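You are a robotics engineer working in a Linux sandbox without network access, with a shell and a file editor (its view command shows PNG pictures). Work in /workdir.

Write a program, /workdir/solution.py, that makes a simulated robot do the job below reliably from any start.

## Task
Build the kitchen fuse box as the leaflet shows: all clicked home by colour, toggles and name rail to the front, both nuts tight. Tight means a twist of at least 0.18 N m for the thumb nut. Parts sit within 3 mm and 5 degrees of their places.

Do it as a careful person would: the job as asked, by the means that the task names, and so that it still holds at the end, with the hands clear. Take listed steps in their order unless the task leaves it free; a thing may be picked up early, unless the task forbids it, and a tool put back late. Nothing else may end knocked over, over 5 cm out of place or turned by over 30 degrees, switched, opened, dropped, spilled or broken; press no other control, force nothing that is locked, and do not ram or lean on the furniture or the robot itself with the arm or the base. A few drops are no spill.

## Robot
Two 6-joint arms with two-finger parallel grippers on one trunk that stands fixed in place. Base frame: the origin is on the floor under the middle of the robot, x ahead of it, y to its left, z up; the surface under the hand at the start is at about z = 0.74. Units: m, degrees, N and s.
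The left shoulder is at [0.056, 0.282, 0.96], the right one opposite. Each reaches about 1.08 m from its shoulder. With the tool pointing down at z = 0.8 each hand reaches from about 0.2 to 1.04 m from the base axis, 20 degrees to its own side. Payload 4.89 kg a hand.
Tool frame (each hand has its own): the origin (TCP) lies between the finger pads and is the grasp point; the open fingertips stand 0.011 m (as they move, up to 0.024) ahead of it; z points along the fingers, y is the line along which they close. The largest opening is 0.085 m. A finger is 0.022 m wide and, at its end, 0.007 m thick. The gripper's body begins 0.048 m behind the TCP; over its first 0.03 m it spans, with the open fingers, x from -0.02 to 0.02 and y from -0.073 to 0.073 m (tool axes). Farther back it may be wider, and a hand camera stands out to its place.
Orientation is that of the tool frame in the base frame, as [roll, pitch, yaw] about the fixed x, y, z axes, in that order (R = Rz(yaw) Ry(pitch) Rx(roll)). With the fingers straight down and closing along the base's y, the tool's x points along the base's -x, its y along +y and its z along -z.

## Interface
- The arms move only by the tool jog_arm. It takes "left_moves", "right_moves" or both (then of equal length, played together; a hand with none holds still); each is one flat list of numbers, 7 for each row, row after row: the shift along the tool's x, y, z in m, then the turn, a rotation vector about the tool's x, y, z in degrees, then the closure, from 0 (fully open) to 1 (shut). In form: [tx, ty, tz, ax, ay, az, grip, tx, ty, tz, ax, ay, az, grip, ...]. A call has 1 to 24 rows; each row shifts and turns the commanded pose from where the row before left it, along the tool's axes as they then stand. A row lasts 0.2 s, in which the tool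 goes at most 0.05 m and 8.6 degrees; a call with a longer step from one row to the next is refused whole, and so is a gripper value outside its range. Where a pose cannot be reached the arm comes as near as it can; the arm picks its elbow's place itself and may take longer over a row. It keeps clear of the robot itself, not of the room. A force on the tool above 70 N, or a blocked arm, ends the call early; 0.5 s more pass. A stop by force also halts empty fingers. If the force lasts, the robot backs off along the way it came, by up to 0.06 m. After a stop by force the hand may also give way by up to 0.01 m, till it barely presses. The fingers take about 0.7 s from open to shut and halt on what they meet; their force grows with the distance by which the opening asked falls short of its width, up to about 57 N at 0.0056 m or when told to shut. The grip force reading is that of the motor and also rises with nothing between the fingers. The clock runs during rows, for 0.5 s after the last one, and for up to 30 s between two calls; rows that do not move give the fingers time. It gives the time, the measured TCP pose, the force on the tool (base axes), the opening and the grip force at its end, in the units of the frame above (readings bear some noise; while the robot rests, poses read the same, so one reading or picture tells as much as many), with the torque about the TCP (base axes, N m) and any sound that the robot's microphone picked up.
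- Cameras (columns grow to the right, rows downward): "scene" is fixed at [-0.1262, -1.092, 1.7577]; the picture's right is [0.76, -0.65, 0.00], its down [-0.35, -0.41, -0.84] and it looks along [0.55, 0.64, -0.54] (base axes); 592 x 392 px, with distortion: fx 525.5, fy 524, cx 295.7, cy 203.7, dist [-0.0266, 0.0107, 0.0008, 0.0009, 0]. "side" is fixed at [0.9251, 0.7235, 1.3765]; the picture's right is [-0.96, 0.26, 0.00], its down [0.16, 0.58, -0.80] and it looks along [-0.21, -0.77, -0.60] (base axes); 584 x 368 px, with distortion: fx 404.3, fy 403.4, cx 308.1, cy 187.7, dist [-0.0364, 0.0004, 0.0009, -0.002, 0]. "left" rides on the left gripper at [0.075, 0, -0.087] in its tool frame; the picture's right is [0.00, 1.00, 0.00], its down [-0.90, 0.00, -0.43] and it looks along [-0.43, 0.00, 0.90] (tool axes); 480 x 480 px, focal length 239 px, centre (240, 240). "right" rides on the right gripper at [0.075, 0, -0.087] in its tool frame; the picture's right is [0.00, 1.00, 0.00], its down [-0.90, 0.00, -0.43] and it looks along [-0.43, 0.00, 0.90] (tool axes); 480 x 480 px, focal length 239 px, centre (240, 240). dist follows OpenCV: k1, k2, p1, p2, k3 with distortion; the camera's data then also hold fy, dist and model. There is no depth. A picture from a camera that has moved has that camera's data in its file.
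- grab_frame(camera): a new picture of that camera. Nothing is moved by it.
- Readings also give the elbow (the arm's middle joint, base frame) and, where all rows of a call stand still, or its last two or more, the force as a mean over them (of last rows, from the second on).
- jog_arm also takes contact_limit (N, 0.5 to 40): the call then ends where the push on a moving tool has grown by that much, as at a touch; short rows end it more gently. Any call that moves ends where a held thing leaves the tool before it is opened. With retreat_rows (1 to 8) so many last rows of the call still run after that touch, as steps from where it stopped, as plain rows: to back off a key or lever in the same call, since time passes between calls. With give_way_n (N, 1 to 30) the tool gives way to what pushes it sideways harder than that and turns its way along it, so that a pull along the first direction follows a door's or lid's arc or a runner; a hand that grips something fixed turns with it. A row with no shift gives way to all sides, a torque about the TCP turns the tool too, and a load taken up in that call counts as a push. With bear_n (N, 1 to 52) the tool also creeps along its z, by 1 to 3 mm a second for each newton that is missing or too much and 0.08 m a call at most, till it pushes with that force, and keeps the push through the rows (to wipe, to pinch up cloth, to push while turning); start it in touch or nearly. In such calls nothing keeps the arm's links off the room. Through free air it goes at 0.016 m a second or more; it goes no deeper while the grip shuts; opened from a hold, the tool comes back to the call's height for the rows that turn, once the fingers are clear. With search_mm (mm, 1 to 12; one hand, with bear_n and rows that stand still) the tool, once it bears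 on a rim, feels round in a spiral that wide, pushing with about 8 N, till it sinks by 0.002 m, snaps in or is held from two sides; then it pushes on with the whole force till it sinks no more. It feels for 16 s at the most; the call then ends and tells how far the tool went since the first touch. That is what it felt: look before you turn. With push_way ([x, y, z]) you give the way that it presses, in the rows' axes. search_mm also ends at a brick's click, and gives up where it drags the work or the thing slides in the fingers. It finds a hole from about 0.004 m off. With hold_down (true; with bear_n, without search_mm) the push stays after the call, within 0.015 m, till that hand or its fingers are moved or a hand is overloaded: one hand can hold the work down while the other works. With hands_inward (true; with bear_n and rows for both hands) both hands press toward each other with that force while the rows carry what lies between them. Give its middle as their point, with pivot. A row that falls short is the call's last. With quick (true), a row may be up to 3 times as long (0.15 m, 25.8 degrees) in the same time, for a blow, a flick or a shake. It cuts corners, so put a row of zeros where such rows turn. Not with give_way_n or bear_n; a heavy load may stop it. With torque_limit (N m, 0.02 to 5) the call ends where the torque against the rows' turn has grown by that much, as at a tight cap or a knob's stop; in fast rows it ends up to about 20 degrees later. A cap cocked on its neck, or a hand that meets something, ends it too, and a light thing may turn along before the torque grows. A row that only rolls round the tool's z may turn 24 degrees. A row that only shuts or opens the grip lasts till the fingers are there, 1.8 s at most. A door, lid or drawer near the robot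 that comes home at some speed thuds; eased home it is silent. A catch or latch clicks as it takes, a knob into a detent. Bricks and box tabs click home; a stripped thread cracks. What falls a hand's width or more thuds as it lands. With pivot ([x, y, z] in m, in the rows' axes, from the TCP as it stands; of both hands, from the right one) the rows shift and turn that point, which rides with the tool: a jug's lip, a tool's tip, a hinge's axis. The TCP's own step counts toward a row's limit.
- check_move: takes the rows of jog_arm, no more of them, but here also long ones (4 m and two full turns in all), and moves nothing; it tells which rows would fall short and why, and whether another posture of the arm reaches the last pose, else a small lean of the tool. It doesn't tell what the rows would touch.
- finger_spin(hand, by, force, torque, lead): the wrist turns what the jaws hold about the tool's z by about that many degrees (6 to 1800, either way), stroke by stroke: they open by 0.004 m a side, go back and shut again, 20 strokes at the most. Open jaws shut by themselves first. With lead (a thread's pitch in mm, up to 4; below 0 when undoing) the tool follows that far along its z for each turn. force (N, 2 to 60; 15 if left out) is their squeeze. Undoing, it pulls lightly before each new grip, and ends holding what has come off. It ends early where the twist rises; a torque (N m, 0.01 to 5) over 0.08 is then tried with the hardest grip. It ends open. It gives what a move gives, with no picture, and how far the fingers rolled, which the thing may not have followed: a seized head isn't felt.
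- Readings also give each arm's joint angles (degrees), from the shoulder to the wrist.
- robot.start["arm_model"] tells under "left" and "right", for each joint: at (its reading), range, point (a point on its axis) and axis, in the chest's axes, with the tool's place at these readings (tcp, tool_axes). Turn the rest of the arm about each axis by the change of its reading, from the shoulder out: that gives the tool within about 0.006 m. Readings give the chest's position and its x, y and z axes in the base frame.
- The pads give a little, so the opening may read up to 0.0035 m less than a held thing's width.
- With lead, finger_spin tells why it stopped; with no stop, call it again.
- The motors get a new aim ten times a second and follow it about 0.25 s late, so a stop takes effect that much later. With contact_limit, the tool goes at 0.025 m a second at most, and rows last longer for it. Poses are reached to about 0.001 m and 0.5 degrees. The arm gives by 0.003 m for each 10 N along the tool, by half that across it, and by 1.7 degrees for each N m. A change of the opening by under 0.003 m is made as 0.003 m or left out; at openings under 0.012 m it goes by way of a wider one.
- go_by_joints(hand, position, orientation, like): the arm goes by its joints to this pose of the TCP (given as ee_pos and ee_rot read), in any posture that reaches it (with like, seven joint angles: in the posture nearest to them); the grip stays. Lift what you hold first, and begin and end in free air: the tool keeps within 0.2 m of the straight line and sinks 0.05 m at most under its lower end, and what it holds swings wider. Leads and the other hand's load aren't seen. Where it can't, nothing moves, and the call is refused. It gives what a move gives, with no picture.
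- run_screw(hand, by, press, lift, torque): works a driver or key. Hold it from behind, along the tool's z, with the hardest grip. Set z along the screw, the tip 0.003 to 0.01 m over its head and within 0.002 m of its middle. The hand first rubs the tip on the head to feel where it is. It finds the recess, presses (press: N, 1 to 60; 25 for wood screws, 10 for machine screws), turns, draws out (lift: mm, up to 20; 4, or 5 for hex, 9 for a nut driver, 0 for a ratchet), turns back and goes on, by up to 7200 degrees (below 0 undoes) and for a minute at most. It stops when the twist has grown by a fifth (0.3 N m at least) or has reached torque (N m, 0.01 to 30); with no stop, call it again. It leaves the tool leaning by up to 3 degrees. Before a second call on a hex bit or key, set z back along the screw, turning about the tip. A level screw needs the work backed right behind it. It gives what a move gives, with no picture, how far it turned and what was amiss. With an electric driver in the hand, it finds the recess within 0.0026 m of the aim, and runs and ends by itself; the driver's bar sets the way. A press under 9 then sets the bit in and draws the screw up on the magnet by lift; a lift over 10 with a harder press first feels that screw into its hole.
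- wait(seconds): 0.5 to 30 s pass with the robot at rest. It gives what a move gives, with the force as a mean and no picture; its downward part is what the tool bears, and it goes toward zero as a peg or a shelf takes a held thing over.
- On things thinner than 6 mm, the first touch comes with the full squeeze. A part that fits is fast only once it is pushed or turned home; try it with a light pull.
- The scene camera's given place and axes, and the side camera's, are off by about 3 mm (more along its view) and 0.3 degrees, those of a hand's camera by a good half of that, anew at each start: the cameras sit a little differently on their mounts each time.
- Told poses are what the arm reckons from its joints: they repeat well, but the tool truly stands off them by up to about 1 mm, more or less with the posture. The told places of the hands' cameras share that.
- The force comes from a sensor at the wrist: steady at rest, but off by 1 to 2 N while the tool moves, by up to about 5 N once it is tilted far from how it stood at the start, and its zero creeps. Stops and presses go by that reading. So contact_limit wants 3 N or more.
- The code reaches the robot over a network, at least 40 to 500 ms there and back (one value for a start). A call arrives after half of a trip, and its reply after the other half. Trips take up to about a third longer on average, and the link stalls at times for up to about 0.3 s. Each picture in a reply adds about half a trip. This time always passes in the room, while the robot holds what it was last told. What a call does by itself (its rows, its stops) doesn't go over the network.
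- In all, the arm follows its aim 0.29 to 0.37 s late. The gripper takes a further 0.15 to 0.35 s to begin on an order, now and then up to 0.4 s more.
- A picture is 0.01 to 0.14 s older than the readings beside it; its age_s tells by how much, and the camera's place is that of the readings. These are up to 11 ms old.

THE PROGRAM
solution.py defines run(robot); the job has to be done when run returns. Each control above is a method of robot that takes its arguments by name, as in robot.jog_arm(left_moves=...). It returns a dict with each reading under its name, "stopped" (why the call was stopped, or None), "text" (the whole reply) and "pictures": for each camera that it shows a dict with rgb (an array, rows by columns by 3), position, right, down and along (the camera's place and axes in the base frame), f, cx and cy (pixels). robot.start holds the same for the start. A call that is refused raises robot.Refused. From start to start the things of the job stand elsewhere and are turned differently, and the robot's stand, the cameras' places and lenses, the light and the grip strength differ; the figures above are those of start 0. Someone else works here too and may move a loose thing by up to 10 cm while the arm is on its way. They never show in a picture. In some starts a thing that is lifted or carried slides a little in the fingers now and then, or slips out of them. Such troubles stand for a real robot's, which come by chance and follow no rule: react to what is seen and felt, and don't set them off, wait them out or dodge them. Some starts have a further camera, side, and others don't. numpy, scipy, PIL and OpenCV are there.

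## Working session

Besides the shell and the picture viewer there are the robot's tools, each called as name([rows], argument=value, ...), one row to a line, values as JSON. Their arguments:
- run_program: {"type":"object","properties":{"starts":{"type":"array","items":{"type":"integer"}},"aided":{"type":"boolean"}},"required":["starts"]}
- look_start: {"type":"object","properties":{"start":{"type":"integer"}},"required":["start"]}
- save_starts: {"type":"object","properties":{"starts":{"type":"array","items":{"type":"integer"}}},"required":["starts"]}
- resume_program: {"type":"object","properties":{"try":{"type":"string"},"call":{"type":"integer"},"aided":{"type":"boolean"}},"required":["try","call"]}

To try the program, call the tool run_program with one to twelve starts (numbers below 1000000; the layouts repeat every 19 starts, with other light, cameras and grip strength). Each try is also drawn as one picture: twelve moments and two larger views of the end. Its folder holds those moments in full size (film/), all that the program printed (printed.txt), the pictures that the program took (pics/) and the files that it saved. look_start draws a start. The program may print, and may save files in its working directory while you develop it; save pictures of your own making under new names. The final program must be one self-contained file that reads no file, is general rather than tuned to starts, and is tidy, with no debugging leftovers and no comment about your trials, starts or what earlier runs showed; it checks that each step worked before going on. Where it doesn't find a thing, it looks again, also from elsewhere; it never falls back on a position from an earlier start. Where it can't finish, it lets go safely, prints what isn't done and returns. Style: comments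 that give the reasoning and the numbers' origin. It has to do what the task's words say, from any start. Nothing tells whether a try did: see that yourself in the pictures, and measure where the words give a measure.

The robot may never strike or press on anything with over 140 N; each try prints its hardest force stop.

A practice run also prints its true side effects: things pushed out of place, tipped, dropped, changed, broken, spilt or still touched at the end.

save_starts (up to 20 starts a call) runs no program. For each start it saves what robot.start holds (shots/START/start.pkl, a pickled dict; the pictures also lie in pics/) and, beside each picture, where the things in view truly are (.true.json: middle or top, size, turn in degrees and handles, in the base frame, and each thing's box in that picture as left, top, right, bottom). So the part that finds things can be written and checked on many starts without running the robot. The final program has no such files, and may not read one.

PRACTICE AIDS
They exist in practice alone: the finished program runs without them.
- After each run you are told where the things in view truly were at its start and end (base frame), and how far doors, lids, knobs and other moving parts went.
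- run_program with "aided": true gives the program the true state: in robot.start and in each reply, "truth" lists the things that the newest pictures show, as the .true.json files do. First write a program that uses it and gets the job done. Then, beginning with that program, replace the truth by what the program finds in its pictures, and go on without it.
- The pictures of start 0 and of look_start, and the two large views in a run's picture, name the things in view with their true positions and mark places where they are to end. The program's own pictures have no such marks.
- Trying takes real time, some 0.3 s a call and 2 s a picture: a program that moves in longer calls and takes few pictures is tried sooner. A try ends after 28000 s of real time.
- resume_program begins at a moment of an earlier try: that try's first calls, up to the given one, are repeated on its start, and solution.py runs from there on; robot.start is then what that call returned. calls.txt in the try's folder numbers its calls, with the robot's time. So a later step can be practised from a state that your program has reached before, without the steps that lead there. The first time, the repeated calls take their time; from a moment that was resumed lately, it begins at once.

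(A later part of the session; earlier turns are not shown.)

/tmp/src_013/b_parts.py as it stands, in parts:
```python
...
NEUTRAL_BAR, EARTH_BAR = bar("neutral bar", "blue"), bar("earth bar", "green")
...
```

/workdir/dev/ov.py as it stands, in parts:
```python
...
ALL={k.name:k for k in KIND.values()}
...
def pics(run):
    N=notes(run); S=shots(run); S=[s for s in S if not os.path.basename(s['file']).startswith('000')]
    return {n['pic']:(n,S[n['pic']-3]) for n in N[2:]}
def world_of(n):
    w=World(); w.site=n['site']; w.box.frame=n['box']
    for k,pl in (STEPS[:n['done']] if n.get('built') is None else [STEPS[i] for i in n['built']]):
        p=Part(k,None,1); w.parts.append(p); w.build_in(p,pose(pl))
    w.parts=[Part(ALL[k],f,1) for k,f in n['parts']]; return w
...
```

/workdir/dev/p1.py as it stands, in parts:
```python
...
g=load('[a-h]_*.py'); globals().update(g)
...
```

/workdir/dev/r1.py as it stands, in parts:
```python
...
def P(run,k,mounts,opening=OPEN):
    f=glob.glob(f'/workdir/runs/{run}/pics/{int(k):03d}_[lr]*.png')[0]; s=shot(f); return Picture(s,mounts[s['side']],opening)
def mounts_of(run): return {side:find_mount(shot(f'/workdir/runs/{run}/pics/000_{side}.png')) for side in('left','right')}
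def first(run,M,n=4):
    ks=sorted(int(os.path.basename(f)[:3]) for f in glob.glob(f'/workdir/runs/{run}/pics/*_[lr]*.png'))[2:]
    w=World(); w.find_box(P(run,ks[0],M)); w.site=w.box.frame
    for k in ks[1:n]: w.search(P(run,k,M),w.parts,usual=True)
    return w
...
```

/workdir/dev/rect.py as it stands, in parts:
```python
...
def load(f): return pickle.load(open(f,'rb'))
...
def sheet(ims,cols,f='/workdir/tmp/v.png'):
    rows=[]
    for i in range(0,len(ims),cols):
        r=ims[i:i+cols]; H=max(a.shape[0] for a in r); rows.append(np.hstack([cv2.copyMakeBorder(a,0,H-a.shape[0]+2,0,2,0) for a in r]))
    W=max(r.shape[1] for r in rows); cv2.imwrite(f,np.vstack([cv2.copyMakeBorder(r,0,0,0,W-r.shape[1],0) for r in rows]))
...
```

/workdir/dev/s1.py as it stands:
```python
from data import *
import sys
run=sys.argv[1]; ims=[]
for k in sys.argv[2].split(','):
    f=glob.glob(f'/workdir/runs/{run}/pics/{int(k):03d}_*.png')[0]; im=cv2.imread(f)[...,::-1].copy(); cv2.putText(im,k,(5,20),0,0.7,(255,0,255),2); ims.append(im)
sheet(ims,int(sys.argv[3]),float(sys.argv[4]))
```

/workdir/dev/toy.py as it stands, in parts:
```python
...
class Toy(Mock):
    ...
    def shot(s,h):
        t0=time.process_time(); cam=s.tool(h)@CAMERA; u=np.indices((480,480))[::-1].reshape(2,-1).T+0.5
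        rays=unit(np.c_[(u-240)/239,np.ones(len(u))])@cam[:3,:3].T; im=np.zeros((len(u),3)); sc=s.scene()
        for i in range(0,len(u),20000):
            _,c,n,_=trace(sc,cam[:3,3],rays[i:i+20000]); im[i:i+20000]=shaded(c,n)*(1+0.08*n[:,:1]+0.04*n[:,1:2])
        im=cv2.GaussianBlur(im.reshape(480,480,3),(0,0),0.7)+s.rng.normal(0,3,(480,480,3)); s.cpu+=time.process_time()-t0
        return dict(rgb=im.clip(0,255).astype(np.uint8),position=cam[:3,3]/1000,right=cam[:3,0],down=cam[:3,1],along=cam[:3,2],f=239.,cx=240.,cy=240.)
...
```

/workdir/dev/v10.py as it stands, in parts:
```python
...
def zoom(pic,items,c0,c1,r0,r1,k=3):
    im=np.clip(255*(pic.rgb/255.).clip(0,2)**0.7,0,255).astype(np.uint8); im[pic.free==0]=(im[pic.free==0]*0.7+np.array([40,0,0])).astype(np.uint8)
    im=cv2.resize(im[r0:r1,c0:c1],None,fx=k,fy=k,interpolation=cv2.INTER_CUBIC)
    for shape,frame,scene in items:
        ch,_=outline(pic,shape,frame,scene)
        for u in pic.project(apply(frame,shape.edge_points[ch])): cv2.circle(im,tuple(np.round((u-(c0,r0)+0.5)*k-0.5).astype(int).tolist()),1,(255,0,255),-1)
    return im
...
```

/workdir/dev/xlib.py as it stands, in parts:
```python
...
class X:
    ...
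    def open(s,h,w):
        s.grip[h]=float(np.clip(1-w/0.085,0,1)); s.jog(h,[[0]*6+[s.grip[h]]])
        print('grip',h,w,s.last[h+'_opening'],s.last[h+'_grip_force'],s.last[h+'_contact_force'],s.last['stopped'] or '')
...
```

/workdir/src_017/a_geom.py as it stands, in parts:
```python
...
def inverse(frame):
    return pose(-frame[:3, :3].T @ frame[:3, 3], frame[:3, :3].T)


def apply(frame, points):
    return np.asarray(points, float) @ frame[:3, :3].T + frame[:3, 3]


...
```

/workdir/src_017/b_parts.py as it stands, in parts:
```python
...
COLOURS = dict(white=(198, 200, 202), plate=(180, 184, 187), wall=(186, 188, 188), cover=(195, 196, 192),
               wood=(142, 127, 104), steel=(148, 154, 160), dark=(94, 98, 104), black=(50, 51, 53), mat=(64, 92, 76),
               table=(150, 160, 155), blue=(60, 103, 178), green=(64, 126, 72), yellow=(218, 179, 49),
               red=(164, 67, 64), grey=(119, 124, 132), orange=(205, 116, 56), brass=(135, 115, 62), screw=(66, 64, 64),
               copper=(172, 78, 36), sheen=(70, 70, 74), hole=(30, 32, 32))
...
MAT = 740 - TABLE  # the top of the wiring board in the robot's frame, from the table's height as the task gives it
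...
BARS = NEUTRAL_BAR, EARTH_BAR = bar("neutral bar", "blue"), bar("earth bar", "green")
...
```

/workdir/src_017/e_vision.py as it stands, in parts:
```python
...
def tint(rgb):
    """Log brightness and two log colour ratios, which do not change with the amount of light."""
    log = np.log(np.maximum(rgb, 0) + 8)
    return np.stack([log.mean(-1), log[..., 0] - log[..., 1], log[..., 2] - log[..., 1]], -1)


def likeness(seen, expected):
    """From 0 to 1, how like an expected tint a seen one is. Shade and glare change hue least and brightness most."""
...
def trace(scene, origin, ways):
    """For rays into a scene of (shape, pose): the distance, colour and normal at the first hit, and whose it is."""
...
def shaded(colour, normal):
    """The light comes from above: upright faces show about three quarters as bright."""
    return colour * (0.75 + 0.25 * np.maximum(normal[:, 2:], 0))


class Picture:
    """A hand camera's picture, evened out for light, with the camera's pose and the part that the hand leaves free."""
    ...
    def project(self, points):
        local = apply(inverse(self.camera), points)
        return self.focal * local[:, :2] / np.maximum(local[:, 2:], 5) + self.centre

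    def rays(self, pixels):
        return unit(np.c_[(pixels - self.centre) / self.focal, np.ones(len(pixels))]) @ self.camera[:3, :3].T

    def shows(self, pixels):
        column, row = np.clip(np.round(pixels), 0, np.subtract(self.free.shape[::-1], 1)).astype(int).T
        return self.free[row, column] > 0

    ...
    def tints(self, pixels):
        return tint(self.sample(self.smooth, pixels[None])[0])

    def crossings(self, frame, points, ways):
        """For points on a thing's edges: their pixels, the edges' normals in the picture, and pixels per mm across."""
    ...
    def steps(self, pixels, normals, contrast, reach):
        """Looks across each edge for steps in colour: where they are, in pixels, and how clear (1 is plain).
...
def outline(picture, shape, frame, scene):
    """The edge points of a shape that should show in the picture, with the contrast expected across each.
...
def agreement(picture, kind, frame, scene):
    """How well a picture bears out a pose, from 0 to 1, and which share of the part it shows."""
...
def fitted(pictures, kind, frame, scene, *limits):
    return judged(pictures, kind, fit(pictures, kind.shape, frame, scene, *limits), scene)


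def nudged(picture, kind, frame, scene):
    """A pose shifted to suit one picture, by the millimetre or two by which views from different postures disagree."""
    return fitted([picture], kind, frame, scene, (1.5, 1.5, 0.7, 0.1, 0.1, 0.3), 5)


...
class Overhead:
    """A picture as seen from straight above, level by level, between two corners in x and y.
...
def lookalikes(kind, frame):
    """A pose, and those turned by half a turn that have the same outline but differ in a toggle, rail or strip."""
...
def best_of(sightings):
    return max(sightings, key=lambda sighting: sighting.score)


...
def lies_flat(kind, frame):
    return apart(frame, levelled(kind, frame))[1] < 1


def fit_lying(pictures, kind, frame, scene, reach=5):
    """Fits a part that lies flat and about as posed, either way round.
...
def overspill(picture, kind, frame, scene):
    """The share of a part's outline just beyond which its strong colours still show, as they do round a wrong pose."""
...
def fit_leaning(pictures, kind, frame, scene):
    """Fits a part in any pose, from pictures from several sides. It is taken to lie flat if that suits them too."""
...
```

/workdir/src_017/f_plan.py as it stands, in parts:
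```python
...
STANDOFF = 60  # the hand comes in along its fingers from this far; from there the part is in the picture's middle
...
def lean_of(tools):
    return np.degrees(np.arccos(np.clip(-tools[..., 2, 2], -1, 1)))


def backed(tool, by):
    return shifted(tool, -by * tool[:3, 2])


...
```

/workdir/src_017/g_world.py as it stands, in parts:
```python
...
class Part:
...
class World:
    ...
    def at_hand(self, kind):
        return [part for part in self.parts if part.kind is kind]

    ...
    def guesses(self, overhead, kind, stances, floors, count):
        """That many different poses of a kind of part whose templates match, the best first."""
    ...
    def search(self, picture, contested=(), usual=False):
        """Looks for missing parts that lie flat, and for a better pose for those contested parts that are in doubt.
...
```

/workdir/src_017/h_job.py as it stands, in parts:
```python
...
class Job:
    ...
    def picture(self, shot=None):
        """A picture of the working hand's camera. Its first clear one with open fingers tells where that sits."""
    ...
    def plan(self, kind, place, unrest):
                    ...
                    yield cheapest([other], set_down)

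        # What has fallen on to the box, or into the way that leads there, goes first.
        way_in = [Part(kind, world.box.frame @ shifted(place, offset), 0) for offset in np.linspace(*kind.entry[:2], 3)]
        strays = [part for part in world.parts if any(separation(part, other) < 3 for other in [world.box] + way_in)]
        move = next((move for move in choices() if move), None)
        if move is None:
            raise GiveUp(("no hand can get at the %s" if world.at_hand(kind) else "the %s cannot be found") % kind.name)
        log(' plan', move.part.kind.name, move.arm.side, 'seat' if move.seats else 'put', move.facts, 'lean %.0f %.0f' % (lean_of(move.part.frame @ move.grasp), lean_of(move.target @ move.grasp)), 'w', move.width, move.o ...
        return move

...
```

View /workdir/tmp/v.png

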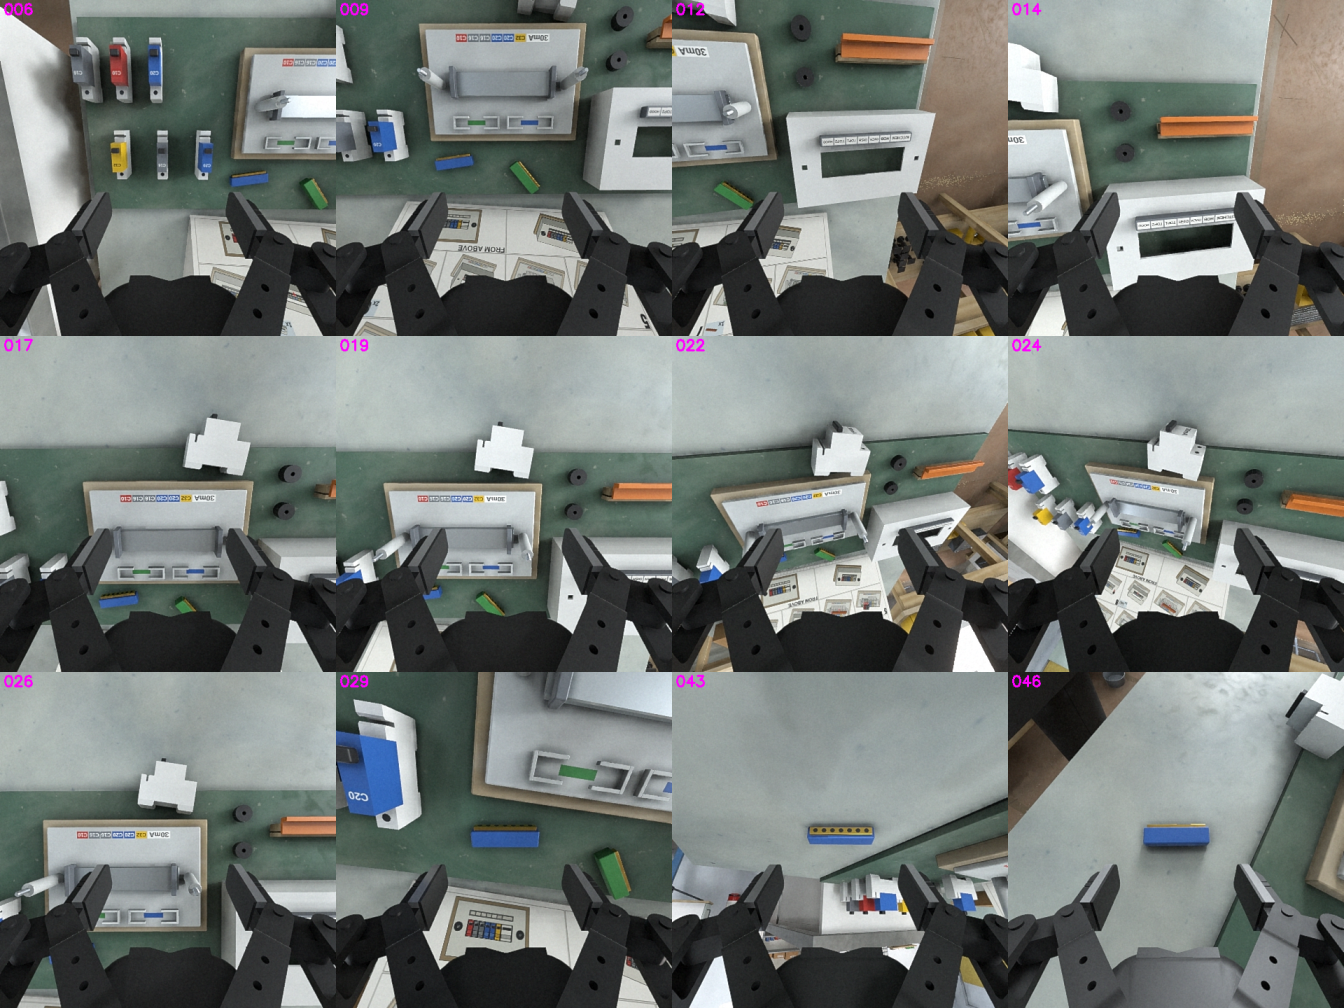

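```bash
cd /workdir/dev; export OMP_NUM_THREADS=1 OPENBLAS_NUM_THREADS=1; cat > r4.py <<'E'
from r1 import *
np.set_printoptions(precision=2,suppress=True,linewidth=150)
run='019_start282'; M=mounts_of(run); data.LAST['log']=lambda *a:None
w=first(run,M); S=w.site
w.parts=[p for p in w.parts if p.kind is not NEUTRAL_BAR]
ims=[]
for k in (43,46,49,52,54,56,59,68,71,73,75,78,81,83,86,88,91,103,106,108,110,112,115):
    pic=P(run,k,M); t=backed(pic.tool,-STANDOFF)
    print(k,'tool',apply(inverse(S),t[:3,3]),'lean %.0f'%lean_of(t))
    ims.append(cv2.putText(shot(glob.glob(f'/workdir/runs/{run}/pics/{k:03d}_*.png')[0])['rgb'][100:300,140:340].copy(),str(k),(5,20),0,0.7,(255,0,255),2))
sheet(ims,6)
E
python r4.py
```

```text
43 tool [ 140.99 -230.53   10.4 ] lean 40
46 tool [ 160.51 -219.06   10.66] lean 40
49 tool [ 148.16 -168.84  130.41] lean 12
52 tool [ 167.89 -211.15  141.65] lean 12
54 tool [ 114.08 -228.62  138.54] lean 24
56 tool [ 149.64 -128.35   98.54] lean 36
59 tool [ 136.45 -206.66   18.93] lean 51
68 tool [ 149.12 -168.02  130.67] lean 12
71 tool [ 167.7  -209.7   141.09] lean 12
73 tool [ 113.8  -227.11  139.08] lean 24
75 tool [ 149.96 -126.74   98.15] lean 36
78 tool [ 144.52 -228.42   14.05] lean 34
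81 tool [ 150.85 -167.87  131.52] lean 12
83 tool [ 169.41 -209.59  141.42] lean 12
86 tool [ 115.74 -228.12  138.99] lean 24
88 tool [ 152.38 -127.02   98.17] lean 36
91 tool [ 148.32 -224.71   11.33] lean 8
103 tool [ 154.28 -216.29   21.39] lean 40
106 tool [ 159.48 -168.3   130.85] lean 12
108 tool [ 178.7  -210.49  141.83] lean 12
110 tool [ 123.79 -228.61  137.97] lean 24
112 tool [ 160.21 -128.7    98.04] lean 36
115 tool [ 149.14 -223.26   10.46] lean 40
```

View /workdir/tmp/v.png

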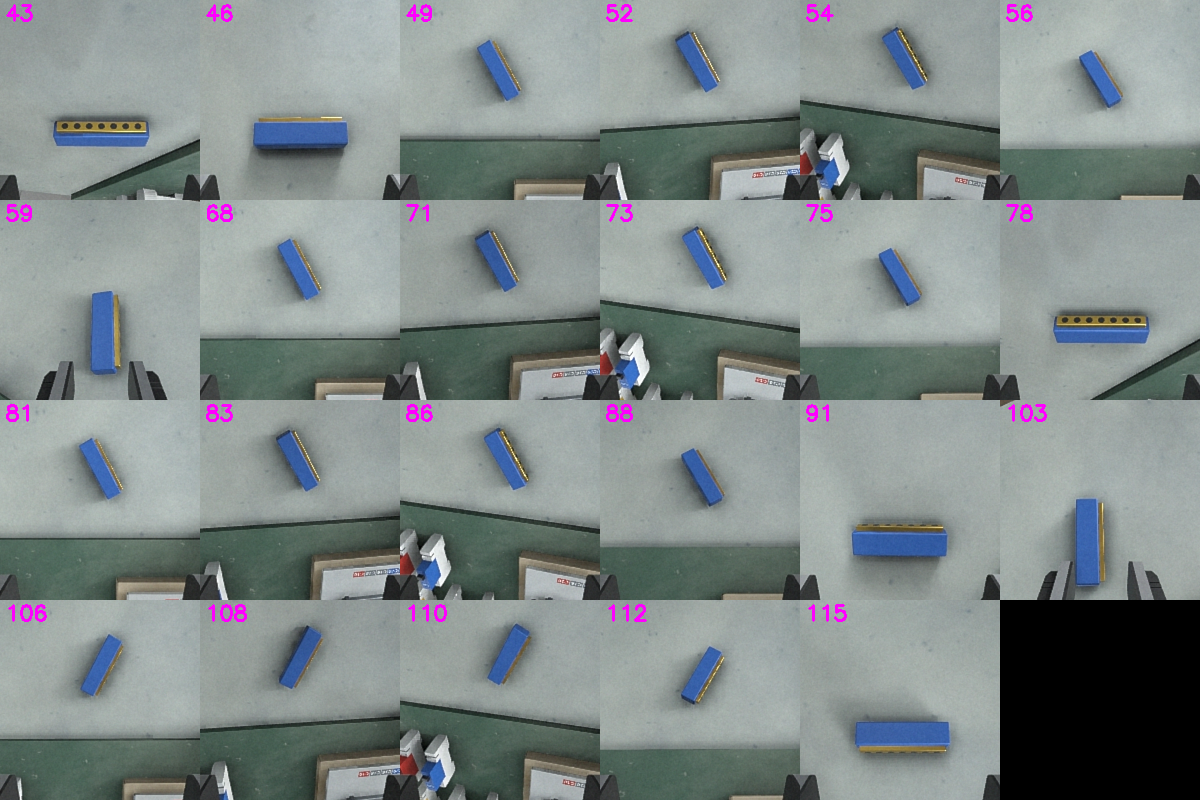

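```bash
cd /workdir/dev; export OMP_NUM_THREADS=1 OPENBLAS_NUM_THREADS=1; sed -i '/^ims=\[\]/,$d' r4.py; cat >> r4.py <<'E'
K=NEUTRAL_BAR
def d(f): return '%s up %s'%(apply(inverse(S)@f,K.centre),f[2,:3])
scene=w.scene()
for ks in ((49,52,54,56),(68,71,73,75),(81,83,86,88)):
    pc=[P(run,k,M) for k in ks]; place=apply(S,(148,-222,0))[:2]
    ov=Overhead(pc[0],place-170,place+170,scene)
    R=[]
    for f in w.guesses(ov,K,range(len(K.rests)),(-5,30,75),10):
        s=fit_leaning(pc,K,f,scene); R.append(s)
        if s.score>.3: print(ks[0],d(f),'-> %.2f'%s.score,d(s.frame))
    if ks[0]==49: T=best_of(s for s in R if abs(s.frame[2,1])>.9).frame
for k in (43,46):
    pic=P(run,k,M)
    for o in lookalikes(K,T):
        s=fitted([pic],K,o,scene,(8,8,.3,.2,.2,8),7); print(k,d(o),'%.2f'%s.score,d(s.frame))
    s=fit_lying([pic],K,T,scene,7); print(' fit_lying %.2f'%s.score,d(s.frame))
    w.parts.append(Part(K,s.frame,s.score)); w.search(pic,[w.parts[-1]]); print(' search',[(round(p.score,2),d(p.frame)) for p in w.at_hand(K)]); w.parts=[p for p in w.parts if p.kind is not K]
    print(pic.rgb[:][pic.free>0].mean(0))
pc=[P(run,k,M) for k in (43,46,49,54)]
sheet([zoom(p,[(K.shape,T,scene,(255,0,255))],apply(T,K.centre),half=60,z=4) for p in pc],2)
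E
python r4.py
```

```text
49 [ 150.53 -224.78    0.8 ] up [-0.  0. -1.] -> 0.61 [ 151.49 -223.81   -6.28] up [ 0.01 -0.21 -0.98]
49 [ 150.52 -227.33   -3.7 ] up [0. 1. 0.] -> 0.60 [ 149.2  -225.18   -3.73] up [ 0.  1. -0.]
49 [ 140.34 -206.92    0.8 ] up [-0.  0. -1.] -> 0.41 [ 152.14 -222.68    0.78] up [ 0.  0. -1.]
49 [ 160.71 -242.64    0.8 ] up [-0.  0. -1.] -> 0.38 [ 151.85 -228.43    0.81] up [-0. -0. -1.]
49 [ 140.34 -209.47   -3.7 ] up [0. 1. 0.] -> 0.38 [ 145.01 -217.98   -3.7 ] up [-0.  1. -0.]
49 [ 144.05 -219.65   -3.7 ] up [0. 1. 0.] -> 0.60 [ 149.2  -225.18   -3.73] up [ 0.  1. -0.]
49 [ 160.7  -245.18   -3.7 ] up [0. 1. 0.] -> 0.38 [ 153.29 -232.29   -3.73] up [-0.  1. -0.]
68 [ 153.06 -224.79    0.8 ] up [-0.  0. -1.] -> 0.56 [ 152.18 -223.9    -6.67] up [ 0.03 -0.19 -0.98]
68 [ 150.51 -224.78   -3.7 ] up [0. 1. 0.] -> 0.61 [ 149.94 -225.05   -3.76] up [ 0.  1. -0.]
68 [ 142.88 -206.93    0.8 ] up [-0.  0. -1.] -> 0.57 [ 151.84 -223.85   -4.38] up [-0.02  0.16 -0.99]
68 [ 163.24 -242.65    0.8 ] up [-0.  0. -1.] -> 0.31 [ 158.95 -235.76   -3.1 ] up [ 0.01 -0.21 -0.98]
68 [ 160.69 -242.64   -3.7 ] up [0. 1. 0.] -> 0.61 [ 149.93 -225.04   -3.75] up [ 0.  1. -0.]
81 [ 153.03 -224.78    0.8 ] up [-0.  0. -1.] -> 0.58 [ 152.19 -223.82   -6.26] up [ 0.02 -0.2  -0.98]
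81 [ 150.48 -224.77   -3.7 ] up [0. 1. 0.] -> 0.60 [ 149.97 -225.04   -3.79] up [ 0.  1. -0.]
81 [ 142.84 -206.92    0.8 ] up [-0.  0. -1.] -> 0.41 [ 153.07 -222.67    0.76] up [ 0.  0. -1.]
81 [ 160.67 -233.79    0.8 ] up [-0.  0. -1.] -> 0.60 [ 152.29 -223.62   -5.45] up [ 0.01 -0.22 -0.97]
81 [ 160.65 -242.63   -3.7 ] up [0. 1. 0.] -> 0.60 [ 149.97 -225.04   -3.79] up [ 0.  1. -0.]
43 [ 149.2  -225.18   -3.73] up [ 0.  1. -0.] 0.48 [ 149.76 -225.27   -3.83] up [0. 1. 0.]
43 [ 148.07 -225.81   -3.73] up [ 0.  1. -0.] 0.50 [ 151.64 -224.31   -3.91] up [0. 1. 0.]
 fit_lying 0.50 [ 151.61 -224.33   -3.88] up [0. 1. 0.]
 search [(np.float64(0.5), '[ 151.61 -224.33   -3.88] up [0. 1. 0.]')]
[166.1  169.5  167.96]
46 [ 149.2  -225.18   -3.73] up [ 0.  1. -0.] 0.54 [ 149.68 -225.43   -3.78] up [ 0.  1. -0.]
46 [ 148.07 -225.81   -3.73] up [ 0.  1. -0.] 0.39 [ 152.77 -223.71   -3.79] up [ 0.  1. -0.]
 fit_lying 0.53 [ 149.69 -225.42   -3.75] up [-0.  1. -0.]
 search [(np.float64(0.53), '[ 149.69 -225.42   -3.75] up [-0.  1. -0.]')]
[145.31 148.69 146.76]
```

View /workdir/tmp/v.png

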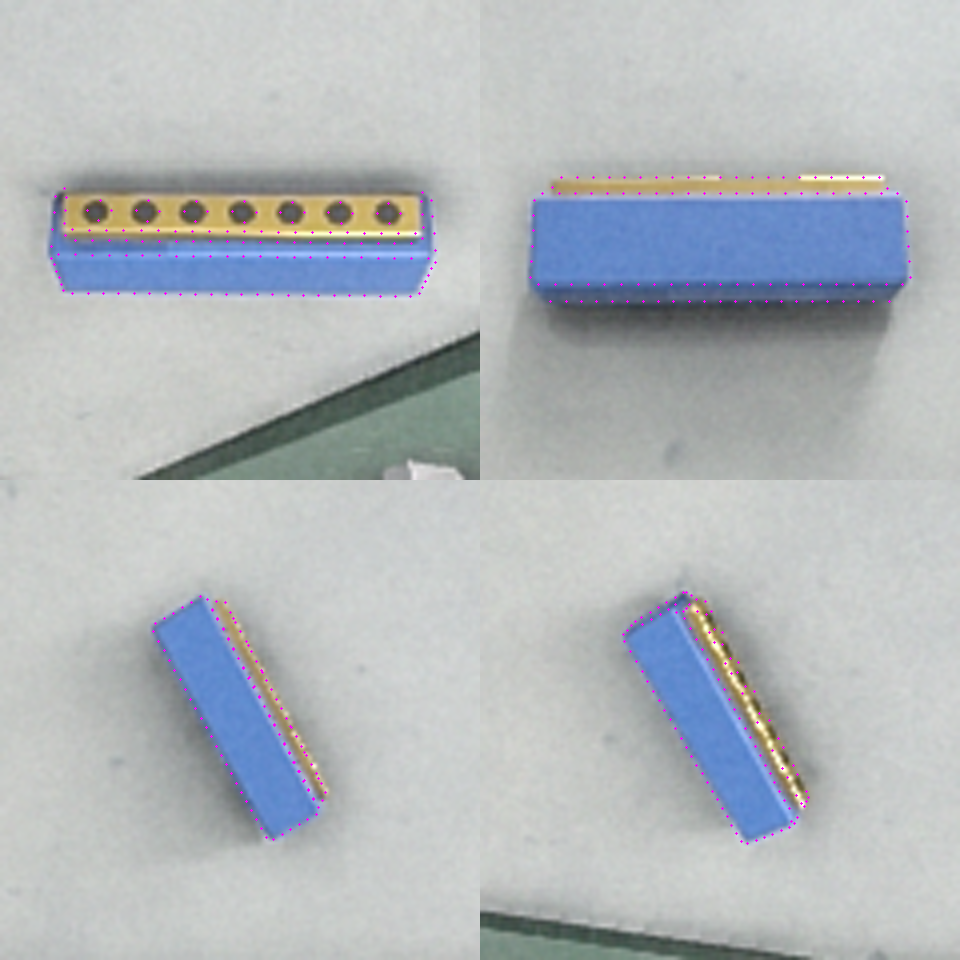

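```bash
cd /workdir/dev; export OMP_NUM_THREADS=1 OPENBLAS_NUM_THREADS=1; ls -d ../runs/01[3-6]*/notes.pkl | wc -l; cat > b1.py <<'E'
# dataset of loose bars in logged runs -> tmp/bars.pkl ; brass tint statistics
from ov import *
data.LAST['log']=lambda *a:None
out=[]
for d in sorted(glob.glob('/workdir/runs/01[456]_*')):
    run=os.path.basename(d)
    try: PP=pics(run)
    except Exception as e: print(run,e); continue
    ks=sorted(PP)
    for k,k2 in zip(ks,ks[1:]):
        n,s=PP[k]; n2=PP[k2][0]
        if n['site'] is None or n['done']>1 or n['load']: continue
        w=world_of(n); pic=Picture(s,n['mount'],n['opening'])
        for p in w.parts:
            if p.kind in BARS and lies_flat(p.kind,p.frame) and np.linalg.norm(pic.eye-p.frame[:3,3])<380:
                sc=w.scene(p); a=agreement(pic,p.kind,p.frame,sc)
                if a[1]<.9: continue
                r=fit_lying([pic],p.kind,p.frame,sc,7)
                if r.score>.4: out.append((run,k,p.kind.name,p.frame,r.frame,r.score))
pickle.dump(out,open('../tmp/bars.pkl','wb')); print(len(out))
E
time python b1.py
```

```text
48
353
real	1m12.500s
user	1m6.840s
sys	0m0.952s
```

```bash
cd /workdir/dev; export OMP_NUM_THREADS=1 OPENBLAS_NUM_THREADS=1; cat > b2.py <<'E'
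from ov import *
data.LAST['log']=lambda *a:None
np.set_printoptions(precision=2,suppress=True,linewidth=150)
D=pickle.load(open('../tmp/bars.pkl','rb')); cur=None; R=collections.defaultdict(list)
for run,k,name,f0,f,sc in D:
    if run!=cur: PP=pics(run); cur=run
    n,s=PP[k]; pic=Picture(s,n['mount'],n['opening']); K=ALL[name]
    c=pic.project(apply(f,K.shape.corners)); g=np.stack(np.meshgrid(*np.linspace(c.min(0),c.max(0),70).T),-1).reshape(-1,2)
    _,col,nor,own=trace([(K.plain,f)],pic.eye,pic.rays(g))
    for mat in ('brass','blue','green'):
        m=(own==0)&(np.abs(col-COLOURS[mat]).max(1)<1)&pic.shows(g)
        for cls,mm in (('up',nor[:,2]>.7),('side',nor[:,2]<.3)):
            q=m&mm
            if q.sum()>150:
                low=apply(f,K.shape.corners)[:,2].min()-MAT
                R[mat,cls,'lying' if f[2,2]<.5 else 'upright','table' if low<-5 else 'mat'].append(np.median(pic.tints(g[q]),0)-tint(shaded(col[q][:1],nor[q][:1]))[0])
for k in sorted(R): a=np.array(R[k]); print(k,len(a),'med',np.median(a,0),'p10',np.percentile(a,10,0),'p90',np.percentile(a,90,0))
E
time python b2.py
```

```text
('blue', 'side', 'lying', 'mat') 92 med [-0.27  0.07 -0.1 ] p10 [-0.59 -0.03 -0.27] p90 [ 0.03  0.34 -0.02]
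('blue', 'side', 'lying', 'table') 19 med [ 0.07  0.39 -0.35] p10 [-0.26  0.31 -0.45] p90 [ 0.26  0.47 -0.18]
('blue', 'side', 'upright', 'mat') 23 med [-0.22  0.15 -0.12] p10 [-0.62 -0.03 -0.2 ] p90 [ 0.15  0.28 -0.02]
('blue', 'side', 'upright', 'table') 13 med [ 0.07  0.28 -0.18] p10 [-0.03  0.24 -0.23] p90 [ 0.13  0.31 -0.14]
('blue', 'up', 'lying', 'mat') 111 med [-0.02  0.04 -0.01] p10 [-0.09  0.01 -0.05] p90 [0.07 0.11 0.01]
('blue', 'up', 'lying', 'table') 17 med [ 0.1   0.07 -0.01] p10 [ 0.01  0.03 -0.09] p90 [0.23 0.19 0.02]
('blue', 'up', 'upright', 'mat') 26 med [-0.3   0.26 -0.16] p10 [-0.6   0.18 -0.3 ] p90 [-0.17  0.38 -0.13]
('blue', 'up', 'upright', 'table') 18 med [-0.18  0.33 -0.19] p10 [-0.25  0.27 -0.24] p90 [-0.07  0.37 -0.16]
('brass', 'side', 'lying', 'mat') 61 med [-0.46 -0.15 -0.01] p10 [-0.62 -0.19 -0.16] p90 [-0.3  -0.09  0.11]
('brass', 'side', 'lying', 'table') 37 med [ 0.05 -0.03  0.13] p10 [-0.11 -0.1  -0.04] p90 [0.18 0.   0.34]
('brass', 'side', 'upright', 'mat') 11 med [-0.2  -0.14  0.5 ] p10 [-0.28 -0.18  0.41] p90 [ 0.4  -0.09  0.64]
('brass', 'up', 'lying', 'mat') 216 med [-0.04 -0.04  0.1 ] p10 [-0.24 -0.12 -0.08] p90 [0.19 0.01 0.29]
('brass', 'up', 'lying', 'table') 35 med [0.07 0.   0.  ] p10 [-0.29 -0.11 -0.13] p90 [0.57 0.03 0.16]
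('brass', 'up', 'upright', 'mat') 44 med [ 0.02 -0.    0.07] p10 [-0.17 -0.03  0.01] p90 [0.3  0.01 0.11]
('brass', 'up', 'upright', 'table') 39 med [0.05 0.02 0.06] p10 [-0.07 -0.01  0.01] p90 [0.15 0.04 0.12]
('green', 'side', 'lying', 'mat') 99 med [-0.32  0.07  0.01] p10 [-0.6  -0.02 -0.14] p90 [0.05 0.29 0.13]
('green', 'side', 'lying', 'table') 20 med [ 0.18  0.38 -0.11] p10 [-0.29  0.09 -0.15] p90 [0.32 0.55 0.04]
('green', 'side', 'upright', 'mat') 18 med [0.16 0.23 0.19] p10 [0.08 0.17 0.13] p90 [0.29 0.28 0.23]
('green', 'side', 'upright', 'table') 21 med [0.23 0.26 0.21] p10 [0.14 0.18 0.14] p90 [0.29 0.3  0.24]
('green', 'up', 'lying', 'mat') 120 med [0.07 0.03 0.01] p10 [-0.11 -0.01 -0.02] p90 [0.2  0.13 0.06]
('green', 'up', 'lying', 'table') 20 med [0.22 0.06 0.04] p10 [ 0.18  0.   -0.  ] p90 [0.38 0.21 0.18]
('green', 'up', 'upright', 'mat') 18 med [-0.11  0.3   0.04] p10 [-0.22  0.25  0.02] p90 [-0.07  0.36  0.07]
('green', 'up', 'upright', 'table') 21 med [-0.04  0.31  0.03] p10 [-0.15  0.28  0.01] p90 [0.01 0.38 0.08]
real	0m18.296s
user	0m17.957s
sys	0m0.328s
```

```bash
cd /workdir/dev; export OMP_NUM_THREADS=1 OPENBLAS_NUM_THREADS=1; cat > r5.py <<'E'
from r1 import *
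np.set_printoptions(precision=2,suppress=True,linewidth=150)
def parts_of(picture,kind,frame,scene):
    shape=kind.shape; corners=picture.project(apply(frame,shape.corners)); low,high=corners.min(0),corners.max(0)
    chosen,contrast=outline(picture,shape,frame,scene)
    grid=np.stack(np.meshgrid(*np.linspace(low,high,34).T),-1).reshape(-1,2)
    depth,colour,normal,owner=trace([(kind.plain,frame)],picture.eye,picture.rays(grid)); seen=np.flatnonzero(owner==0)
    dt=picture.tints(grid[seen])-tint(shaded(colour[seen],normal[seen]))
    alike=likeness(picture.tints(grid[seen]),tint(shaded(colour[seen],normal[seen])))
    _,material,counts=np.unique(colour[seen]@(1,1e3,1e6),return_inverse=True,return_counts=True)
    pixels,normals,_=picture.crossings(frame,shape.edge_points[chosen],shape.edge_ways[chosen])
    place,clearness=picture.steps(pixels,normals,contrast,2)
    edges=np.average((np.minimum(1,2*clearness)*np.exp(-0.5*(place/0.8)**2)).max(1),weights=np.clip(np.linalg.norm(contrast,axis=1)/0.6,0.15,1))
    return 'edges %.2f'%edges,np.bincount(material,alike)/counts,counts,[np.median(dt[material==i],0) for i in range(len(counts))],'spill %.2f'%overspill(picture,kind,frame,scene)
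if __name__=='__main__':
    run='019_start282'; M=mounts_of(run); data.LAST['log']=lambda *a:None
    w=first(run,M); S=w.site; K=NEUTRAL_BAR; w.parts=[p for p in w.parts if p.kind is not K]; scene=w.scene()
    pc=[P(run,k,M) for k in (49,52,54,56)]; place=apply(S,(148,-222,0))[:2]
    R=[fit_leaning(pc,K,f,scene) for f in w.guesses(Overhead(pc[0],place-170,place+170,scene),K,range(len(K.rests)),(-5,),2)]
    for s in R:
        print('pose',s.frame[2,:3],s.score)
        for p in pc: print('  ',*parts_of(p,K,nudged(p,K,s.frame,scene).frame,scene))
    for k in (43,46):
        pic=P(run,k,M)
        for o in lookalikes(K,R[1].frame): print(k,*parts_of(pic,K,fitted([pic],K,o,scene,(8,8,.3,.2,.2,8),7).frame,scene))
E
python r5.py
```

```text
pose [ 0.01 -0.21 -0.98] 0.6085448251282934
   edges 0.70 [0.9] [387] [array([0.07, 0.04, 0.01])] spill 0.00
   edges 0.67 [0.89] [371] [array([0.03, 0.04, 0.01])] spill 0.22
   edges 0.75 [0.8] [395] [array([0.07, 0.04, 0.01])] spill 0.07
   edges 0.71 [0.84] [437] [array([0.06, 0.04, 0.  ])] spill 0.05
pose [ 0.  1. -0.] 0.6012664367654769
   edges 0.72 [0.27 0.9 ] [ 78 371] [array([ 0.2 , -0.09,  0.5 ]), array([0.06, 0.04, 0.01])] spill 0.00
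   edges 0.70 [0.21 0.88] [ 82 373] [array([ 0.24, -0.1 ,  0.57]), array([0.02, 0.05, 0.01])] spill 0.00
   edges 0.76 [0.44 0.83] [132 355] [array([ 0.26, -0.05,  0.24]), array([0.06, 0.04, 0.01])] spill 0.01
   edges 0.90 [0.22 0.85] [ 61 420] [array([ 0.2 , -0.07,  0.46]), array([0.05, 0.04, 0.  ])] spill 0.00
43 edges 0.65 [0.44 0.64] [460 558] [array([ 0.42, -0.01,  0.1 ]), array([ 0.16,  0.14, -0.05])] spill 0.00
43 edges 0.83 [0.36] [1007] [array([ 0.24,  0.37, -0.35])] spill 0.00
46 edges 0.63 [0.46 0.82] [116 895] [array([ 0.3 , -0.03,  0.24]), array([ 0.05,  0.1 , -0.02])] spill 0.00
46 edges 0.70 [0.03 0.86] [234 780] [array([-0.41, -0.23,  0.66]), array([ 0.05,  0.1 , -0.02])] spill 0.29
```

```bash
cd /workdir/dev; python s1.py 019_start302 85,97,100,110,119,129,136,140,164,173,178,182,195,203,208 5 0.6
```

```text
(no output)
```

View /workdir/tmp/v.png

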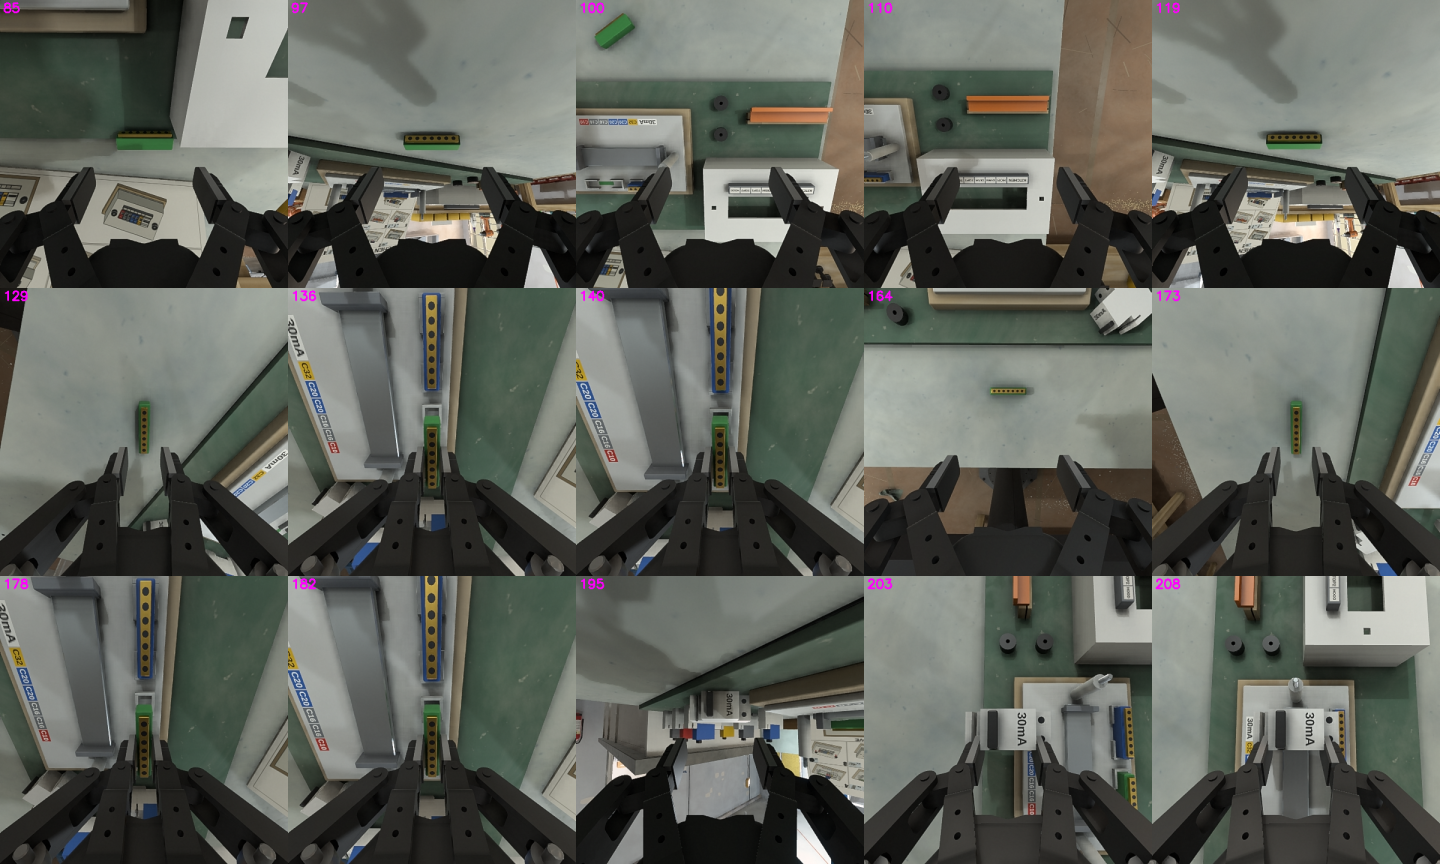

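```bash
cd /workdir/dev
cat e9.py wrap.py ed.py b.sh final.sh; ls; ls ../tmp/*.pkl
```

```text
# ---- experiment: chosen steps with drops put in, nuts turned over
_RCD = [[646,-197],[685,-136],[605,-250],[705,-250],[661,-361],[844,134],[521,-296],[780,-95],[596,-113],[747,-269],[602,-145],[506,-33],[755,-150],[755,-200],[879,-266],[736,-318],[513,19],[664,-177],[818,-250]]
# per layout: (step index, [(carry number in that step, share of the way)], 'F' = turn the nut over first)
_PLAN = {0: [(9,[(0,.15)]),(10,[(0,.9)]),(11,[(0,.95)]),(12,[(0,.85)])], 2: [(9,[(0,.55)]),(10,[(0,.97)]),(11,[(0,.75)]),(12,[(0,.1)])],
         4: [(0,[(1,.9)]),(1,[(1,.97)]),(2,[(1,.8)])], 18: [(0,[(0,.3),(2,.9)]),(1,[(0,.5)]),(2,[(0,.6)])],
         9: [(0,[]),(1,[(2,.95)]),(2,[(1,.9)])], 7: [(0,[(0,.2)]),(1,[(0,.25)]),(2,[(0,.2)])],
         3: [(2,[(0,.97)]),(3,[(0,.1)]),(4,[(0,1)]),(5,[(0,.25)]),(6,[(0,.15)]),(7,[(0,.25)]),(8,[(0,.3)])],
         12: [(2,[]),(3,[(0,.2)]),(4,[(0,.15)]),(5,[(0,.3)]),(6,[(0,.2)]),(7,[(0,.9)]),(8,[]),(9,[(0,.85)])],
         13: [(2,[(0,.25)]),(3,[(0,.3)]),(4,[(0,.25)]),(5,[(0,.1)]),(6,[(0,.35)]),(7,[]),(8,[]),(9,[(0,.25)])],
         1: [(9,[(0,.2)]),(10,[(0,.25)]),(11,[(0,.5),(1,.5)]),(12,[(0,.3),(1,.8)])],
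         16: [(9,[(0,.4)]),(10,[(0,.6)]),(11,[(0,.9),(1,.3)]),(12,[(0,.7)])],
         14: [(9,[(0,.12)]),(10,[(0,.45)]),(11,[(0,.99)]),(12,[(0,.2),(1,.6)])]}
_D = dict(drops=[], n=0, only=None, screw=0)
_follow, _travel, _seat, _at_hand, _screw = Arm.follow, Arm.travel, Job.seat, World.at_hand, Job.screw_down
def _travel2(self, *a, **k):
    _D['share'] = None
    if self.load is not None:
        _D['share'] = dict(_D['drops']).get(_D['n']); _D['n'] += 1
    try: return _travel(self, *a, **k)
    finally: _D['share'] = None
def _follow2(self, path, **o):
    if _D.get('share') is None: return _follow(self, path, **o)
    n = max(2, int(len(path) * _D['share'])); _D['share'] = None
    steps = [inverse(a) @ b for a, b in zip([self.tool] + path, path)][:n + 3]
    rows = [[*s[:3, 3], *turn_of(s), 1 if i < n - 2 else max(0, 1 - (self.width + 12) / OPEN)] for i, s in enumerate(steps)]
    log('DROP', self.load.kind.name, apply(inverse(_D['job'].world.site) @ path[min(n, len(path) - 1)] @ self.hold, self.load.kind.centre))
    self.send(rows + [[0, 0, 0, 0, 0, 0, rows[-1][6]]] * 2 + [[0, 0, 0, 0, 0, 0, 1]])
def _seat2(self, move, place):
    if move.part.kind is BUSBAR and 8 not in _S['built'] and _D['n'] > 0:
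        self.set_aside(self.world.site[:3, :3] @ BUSBAR.rests[1][:3, :3]); return
    return _seat(self, move, place)
def _at_hand2(self, kind):
    parts = _at_hand(self, kind)
    return [p for p in parts if p is not _D['only']] if kind is NUT and len(parts) > 1 else parts
def _screw2(self, place):
    if _D['screw']: return _screw(self, place)
    self.arm.load = None
Arm.follow, Arm.travel, Job.seat, World.at_hand, Job.screw_down = _follow2, _travel2, _seat2, _at_hand2, _screw2
_note = note
def note(job, picture):
    _note(job, picture)
    t = [(np.round(apply(inverse(job.world.site), np.array(t['centre']) * 1000)).tolist(), t['tilt']) for t in _S['truth'] or [] if t['name'] == 'thumb nut' and t['tilt'] > 5] if job.world.site is not None else []
    if t: log('    nuts', t)
def _build(self):
    _D['job'] = self
    c = [np.array(t['centre'][:2]) * 1000 for t in self.robot.start['truth'] if t['name'] == 'earth leakage switch']
    L = int(np.linalg.norm(np.array(_RCD) - c[0], axis=1).argmin()) if c else 0
    log('LAYOUT', L)
    for self.arm in self.arms:
        self.picture(self.robot.start["pictures"][self.arm.side])
        if self.arm is self.arms[0]: self.park()
    for i, drops, *flip in _PLAN.get(L, _PLAN[0]):
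        kind, place = STEPS[i]; log('STEP', kind.name); _D.update(drops=drops, n=0, only=None, screw=bool(flip)); _S['built'] = _S.get('built', [])
        if flip:
            a, b = _at_hand(self.world, NUT); a.frame = a.frame @ NUT.twins[1]; _D['only'] = b
        self.fit_in(kind, pose(place)); self.done += 1; _S['built'] = _S['built'] + [i] * (i != 9 or 8 in _S['built'])
Job.build = _build
_LIMIT = 720


# ---- dev logging
import time as _time, traceback as _tb
np.set_printoptions(precision=2, suppress=True, linewidth=200)
_LIMIT = 1600
_S = dict(t=0, calls=0, truth=None, pics=2, out=None)
def log(*a):
    if a[0] == 'TROUBLE': _S['tr'] = _S.get('tr', 0) + 1
    if _S['out'] is None: _S['out'] = open('log.txt', 'w')
    print('%6.1f c%d' % (_S['t'], _S['calls']), *[round(float(x), 2) if isinstance(x, (float, np.floating)) else x for x in a], file=_S['out'], flush=True)
_NAMES = {'cover': 'fuse box cover', 'yellow breaker': 'hob breaker', 'blue breaker': 'appliance breaker', 'grey breaker': 'socket breaker', 'red breaker': 'light breaker', 'busbar': 'comb busbar'}
def note(job, picture):
    import pickle
    arm = job.arm; w = job.world
    st = dict(side=arm.side, mount=arm.mount, opening=arm.opening, site=w.site, box=w.box.frame, done=job.done, built=_S.get('built'), leaning=[bool(p.pictures) for p in w.parts], load=arm.load and arm.load.kind.name, hold=arm.hold,
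              parts=[(p.kind.name, p.frame) for p in w.parts], truth=_S['truth'], t=_S['t'], pic=_S['pics'], tool=picture.tool)
    with open('notes.pkl', 'ab') as f: pickle.dump(st, f)
    msg = ''
    if arm.load is not None and _S['truth']:
        k = arm.load.kind; mid = apply(arm.load.frame, k.shape.middle)
        c = [t for t in _S['truth'] if t['name'] == _NAMES.get(k.name, k.name)]
        if c:
            t = min(c, key=lambda t: np.linalg.norm(np.array(t['centre']) * 1000 - mid))
            msg = ('true-est', arm.tool[:3, :3].T @ (np.array(t['centre']) * 1000 - mid), 'tilt', t['tilt'])
    log('  pic', _S['pics'], arm.side, *msg)
class _Limit(BaseException): pass
class _Spy:
    def __init__(s, r): s.r = r; s.start = r.start; s.Refused = r.Refused
    def __getattr__(s, n):
        def f(**k):
            if _S['t'] > _LIMIT or _S.get('tr', 0) > 14: raise _Limit('dev limit')
            r = getattr(s.r, n)(**k); _S['calls'] += 1
            if 't' in r: _S['t'] = r['t']
            if n == 'finger_spin': log('  SPIN', k, r['text'][-420:].replace(chr(10), ' | '))
            if n == 'grab_frame': _S['truth'] = r.get('truth'); _S['pics'] += 1
            if r.get('stopped') and 'changed by as much' not in r['stopped']: log('  STOP', r['stopped'])
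            if 'heard' in r.get('text', '') and 'snap' not in r['text']: log('  HEARD', [l for l in r['text'].splitlines() if 'heard' in l])
            return r
        return f
_run = run
def run(robot):
    try: _run(_Spy(robot))
    except _Limit: log('LIMIT'); print('dev limit')
    log('END cpu', _time.process_time())
def sub(f,a,b):
    f='/workdir/src/'+f; s=open(f).read(); assert s.count(a)==1,(f,a,s.count(a)); open(f,'w').write(s.replace(a,b))
def between(f,a,b,new):
    f='/workdir/src/'+f; s=open(f).read(); assert s.count(a)==1,(f,a,s.count(a)); i=s.index(a); j=s.index(b,i) if b else len(s); open(f,'w').write(s[:i]+new+s[j:])
#!/bin/bash
# b.sh extra-files... : all of src + extras -> solution.py
cd /workdir; cat src/*.py "$@" > solution.py
#!/bin/bash
# clean build: all of src without the dev lines -> solution.py
cd /workdir; cat src/*.py | grep -v '#D$' > ${1:-solution.py}
_ed.py
b.sh
b1.py
b2.py
box.json
cams.pkl
data.py
dimfit.py
dims.json
e1.py
e10_tight.py
e2.py
e3.py
e4.py
e5.py
e6.py
e7.py
e8.py
e9.py
e_tmp.py
ed.py
final.sh
fit1.py
fitdim.py
fuzz.sh
kin0.py
lg.sh
lint.py
log0.py
m.py
mock.py
mont.py
mount.npy
moved.py
ov.py
p1.py
p2.py
p3.py
p4.py
p5.py
p6.py
p7.py
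pp.sh
q1.py
q2.py
q3.py
r1.py
r2.py
r3.py
r4.py
r5.py
rect.py
reg.py
s1.py
t1.py
tidy1.py
toy.py
v1.py
v10.py
v11.py
v12.py
v13.py
v2.py
v3.py
v4.py
v5.py
v6.py
v7.py
v8.py
v9.py
w1.py
w2.py
w3.py
w4.py
w5.py
wrap.py
xlib.py
z1.py
z2.py
z3.py
z4.py
../tmp/bars.pkl
../tmp/cases.pkl
../tmp/cases14.pkl
../tmp/fitsa.pkl
../tmp/fitsb.pkl
../tmp/obs.pkl
../tmp/rows.pkl
```

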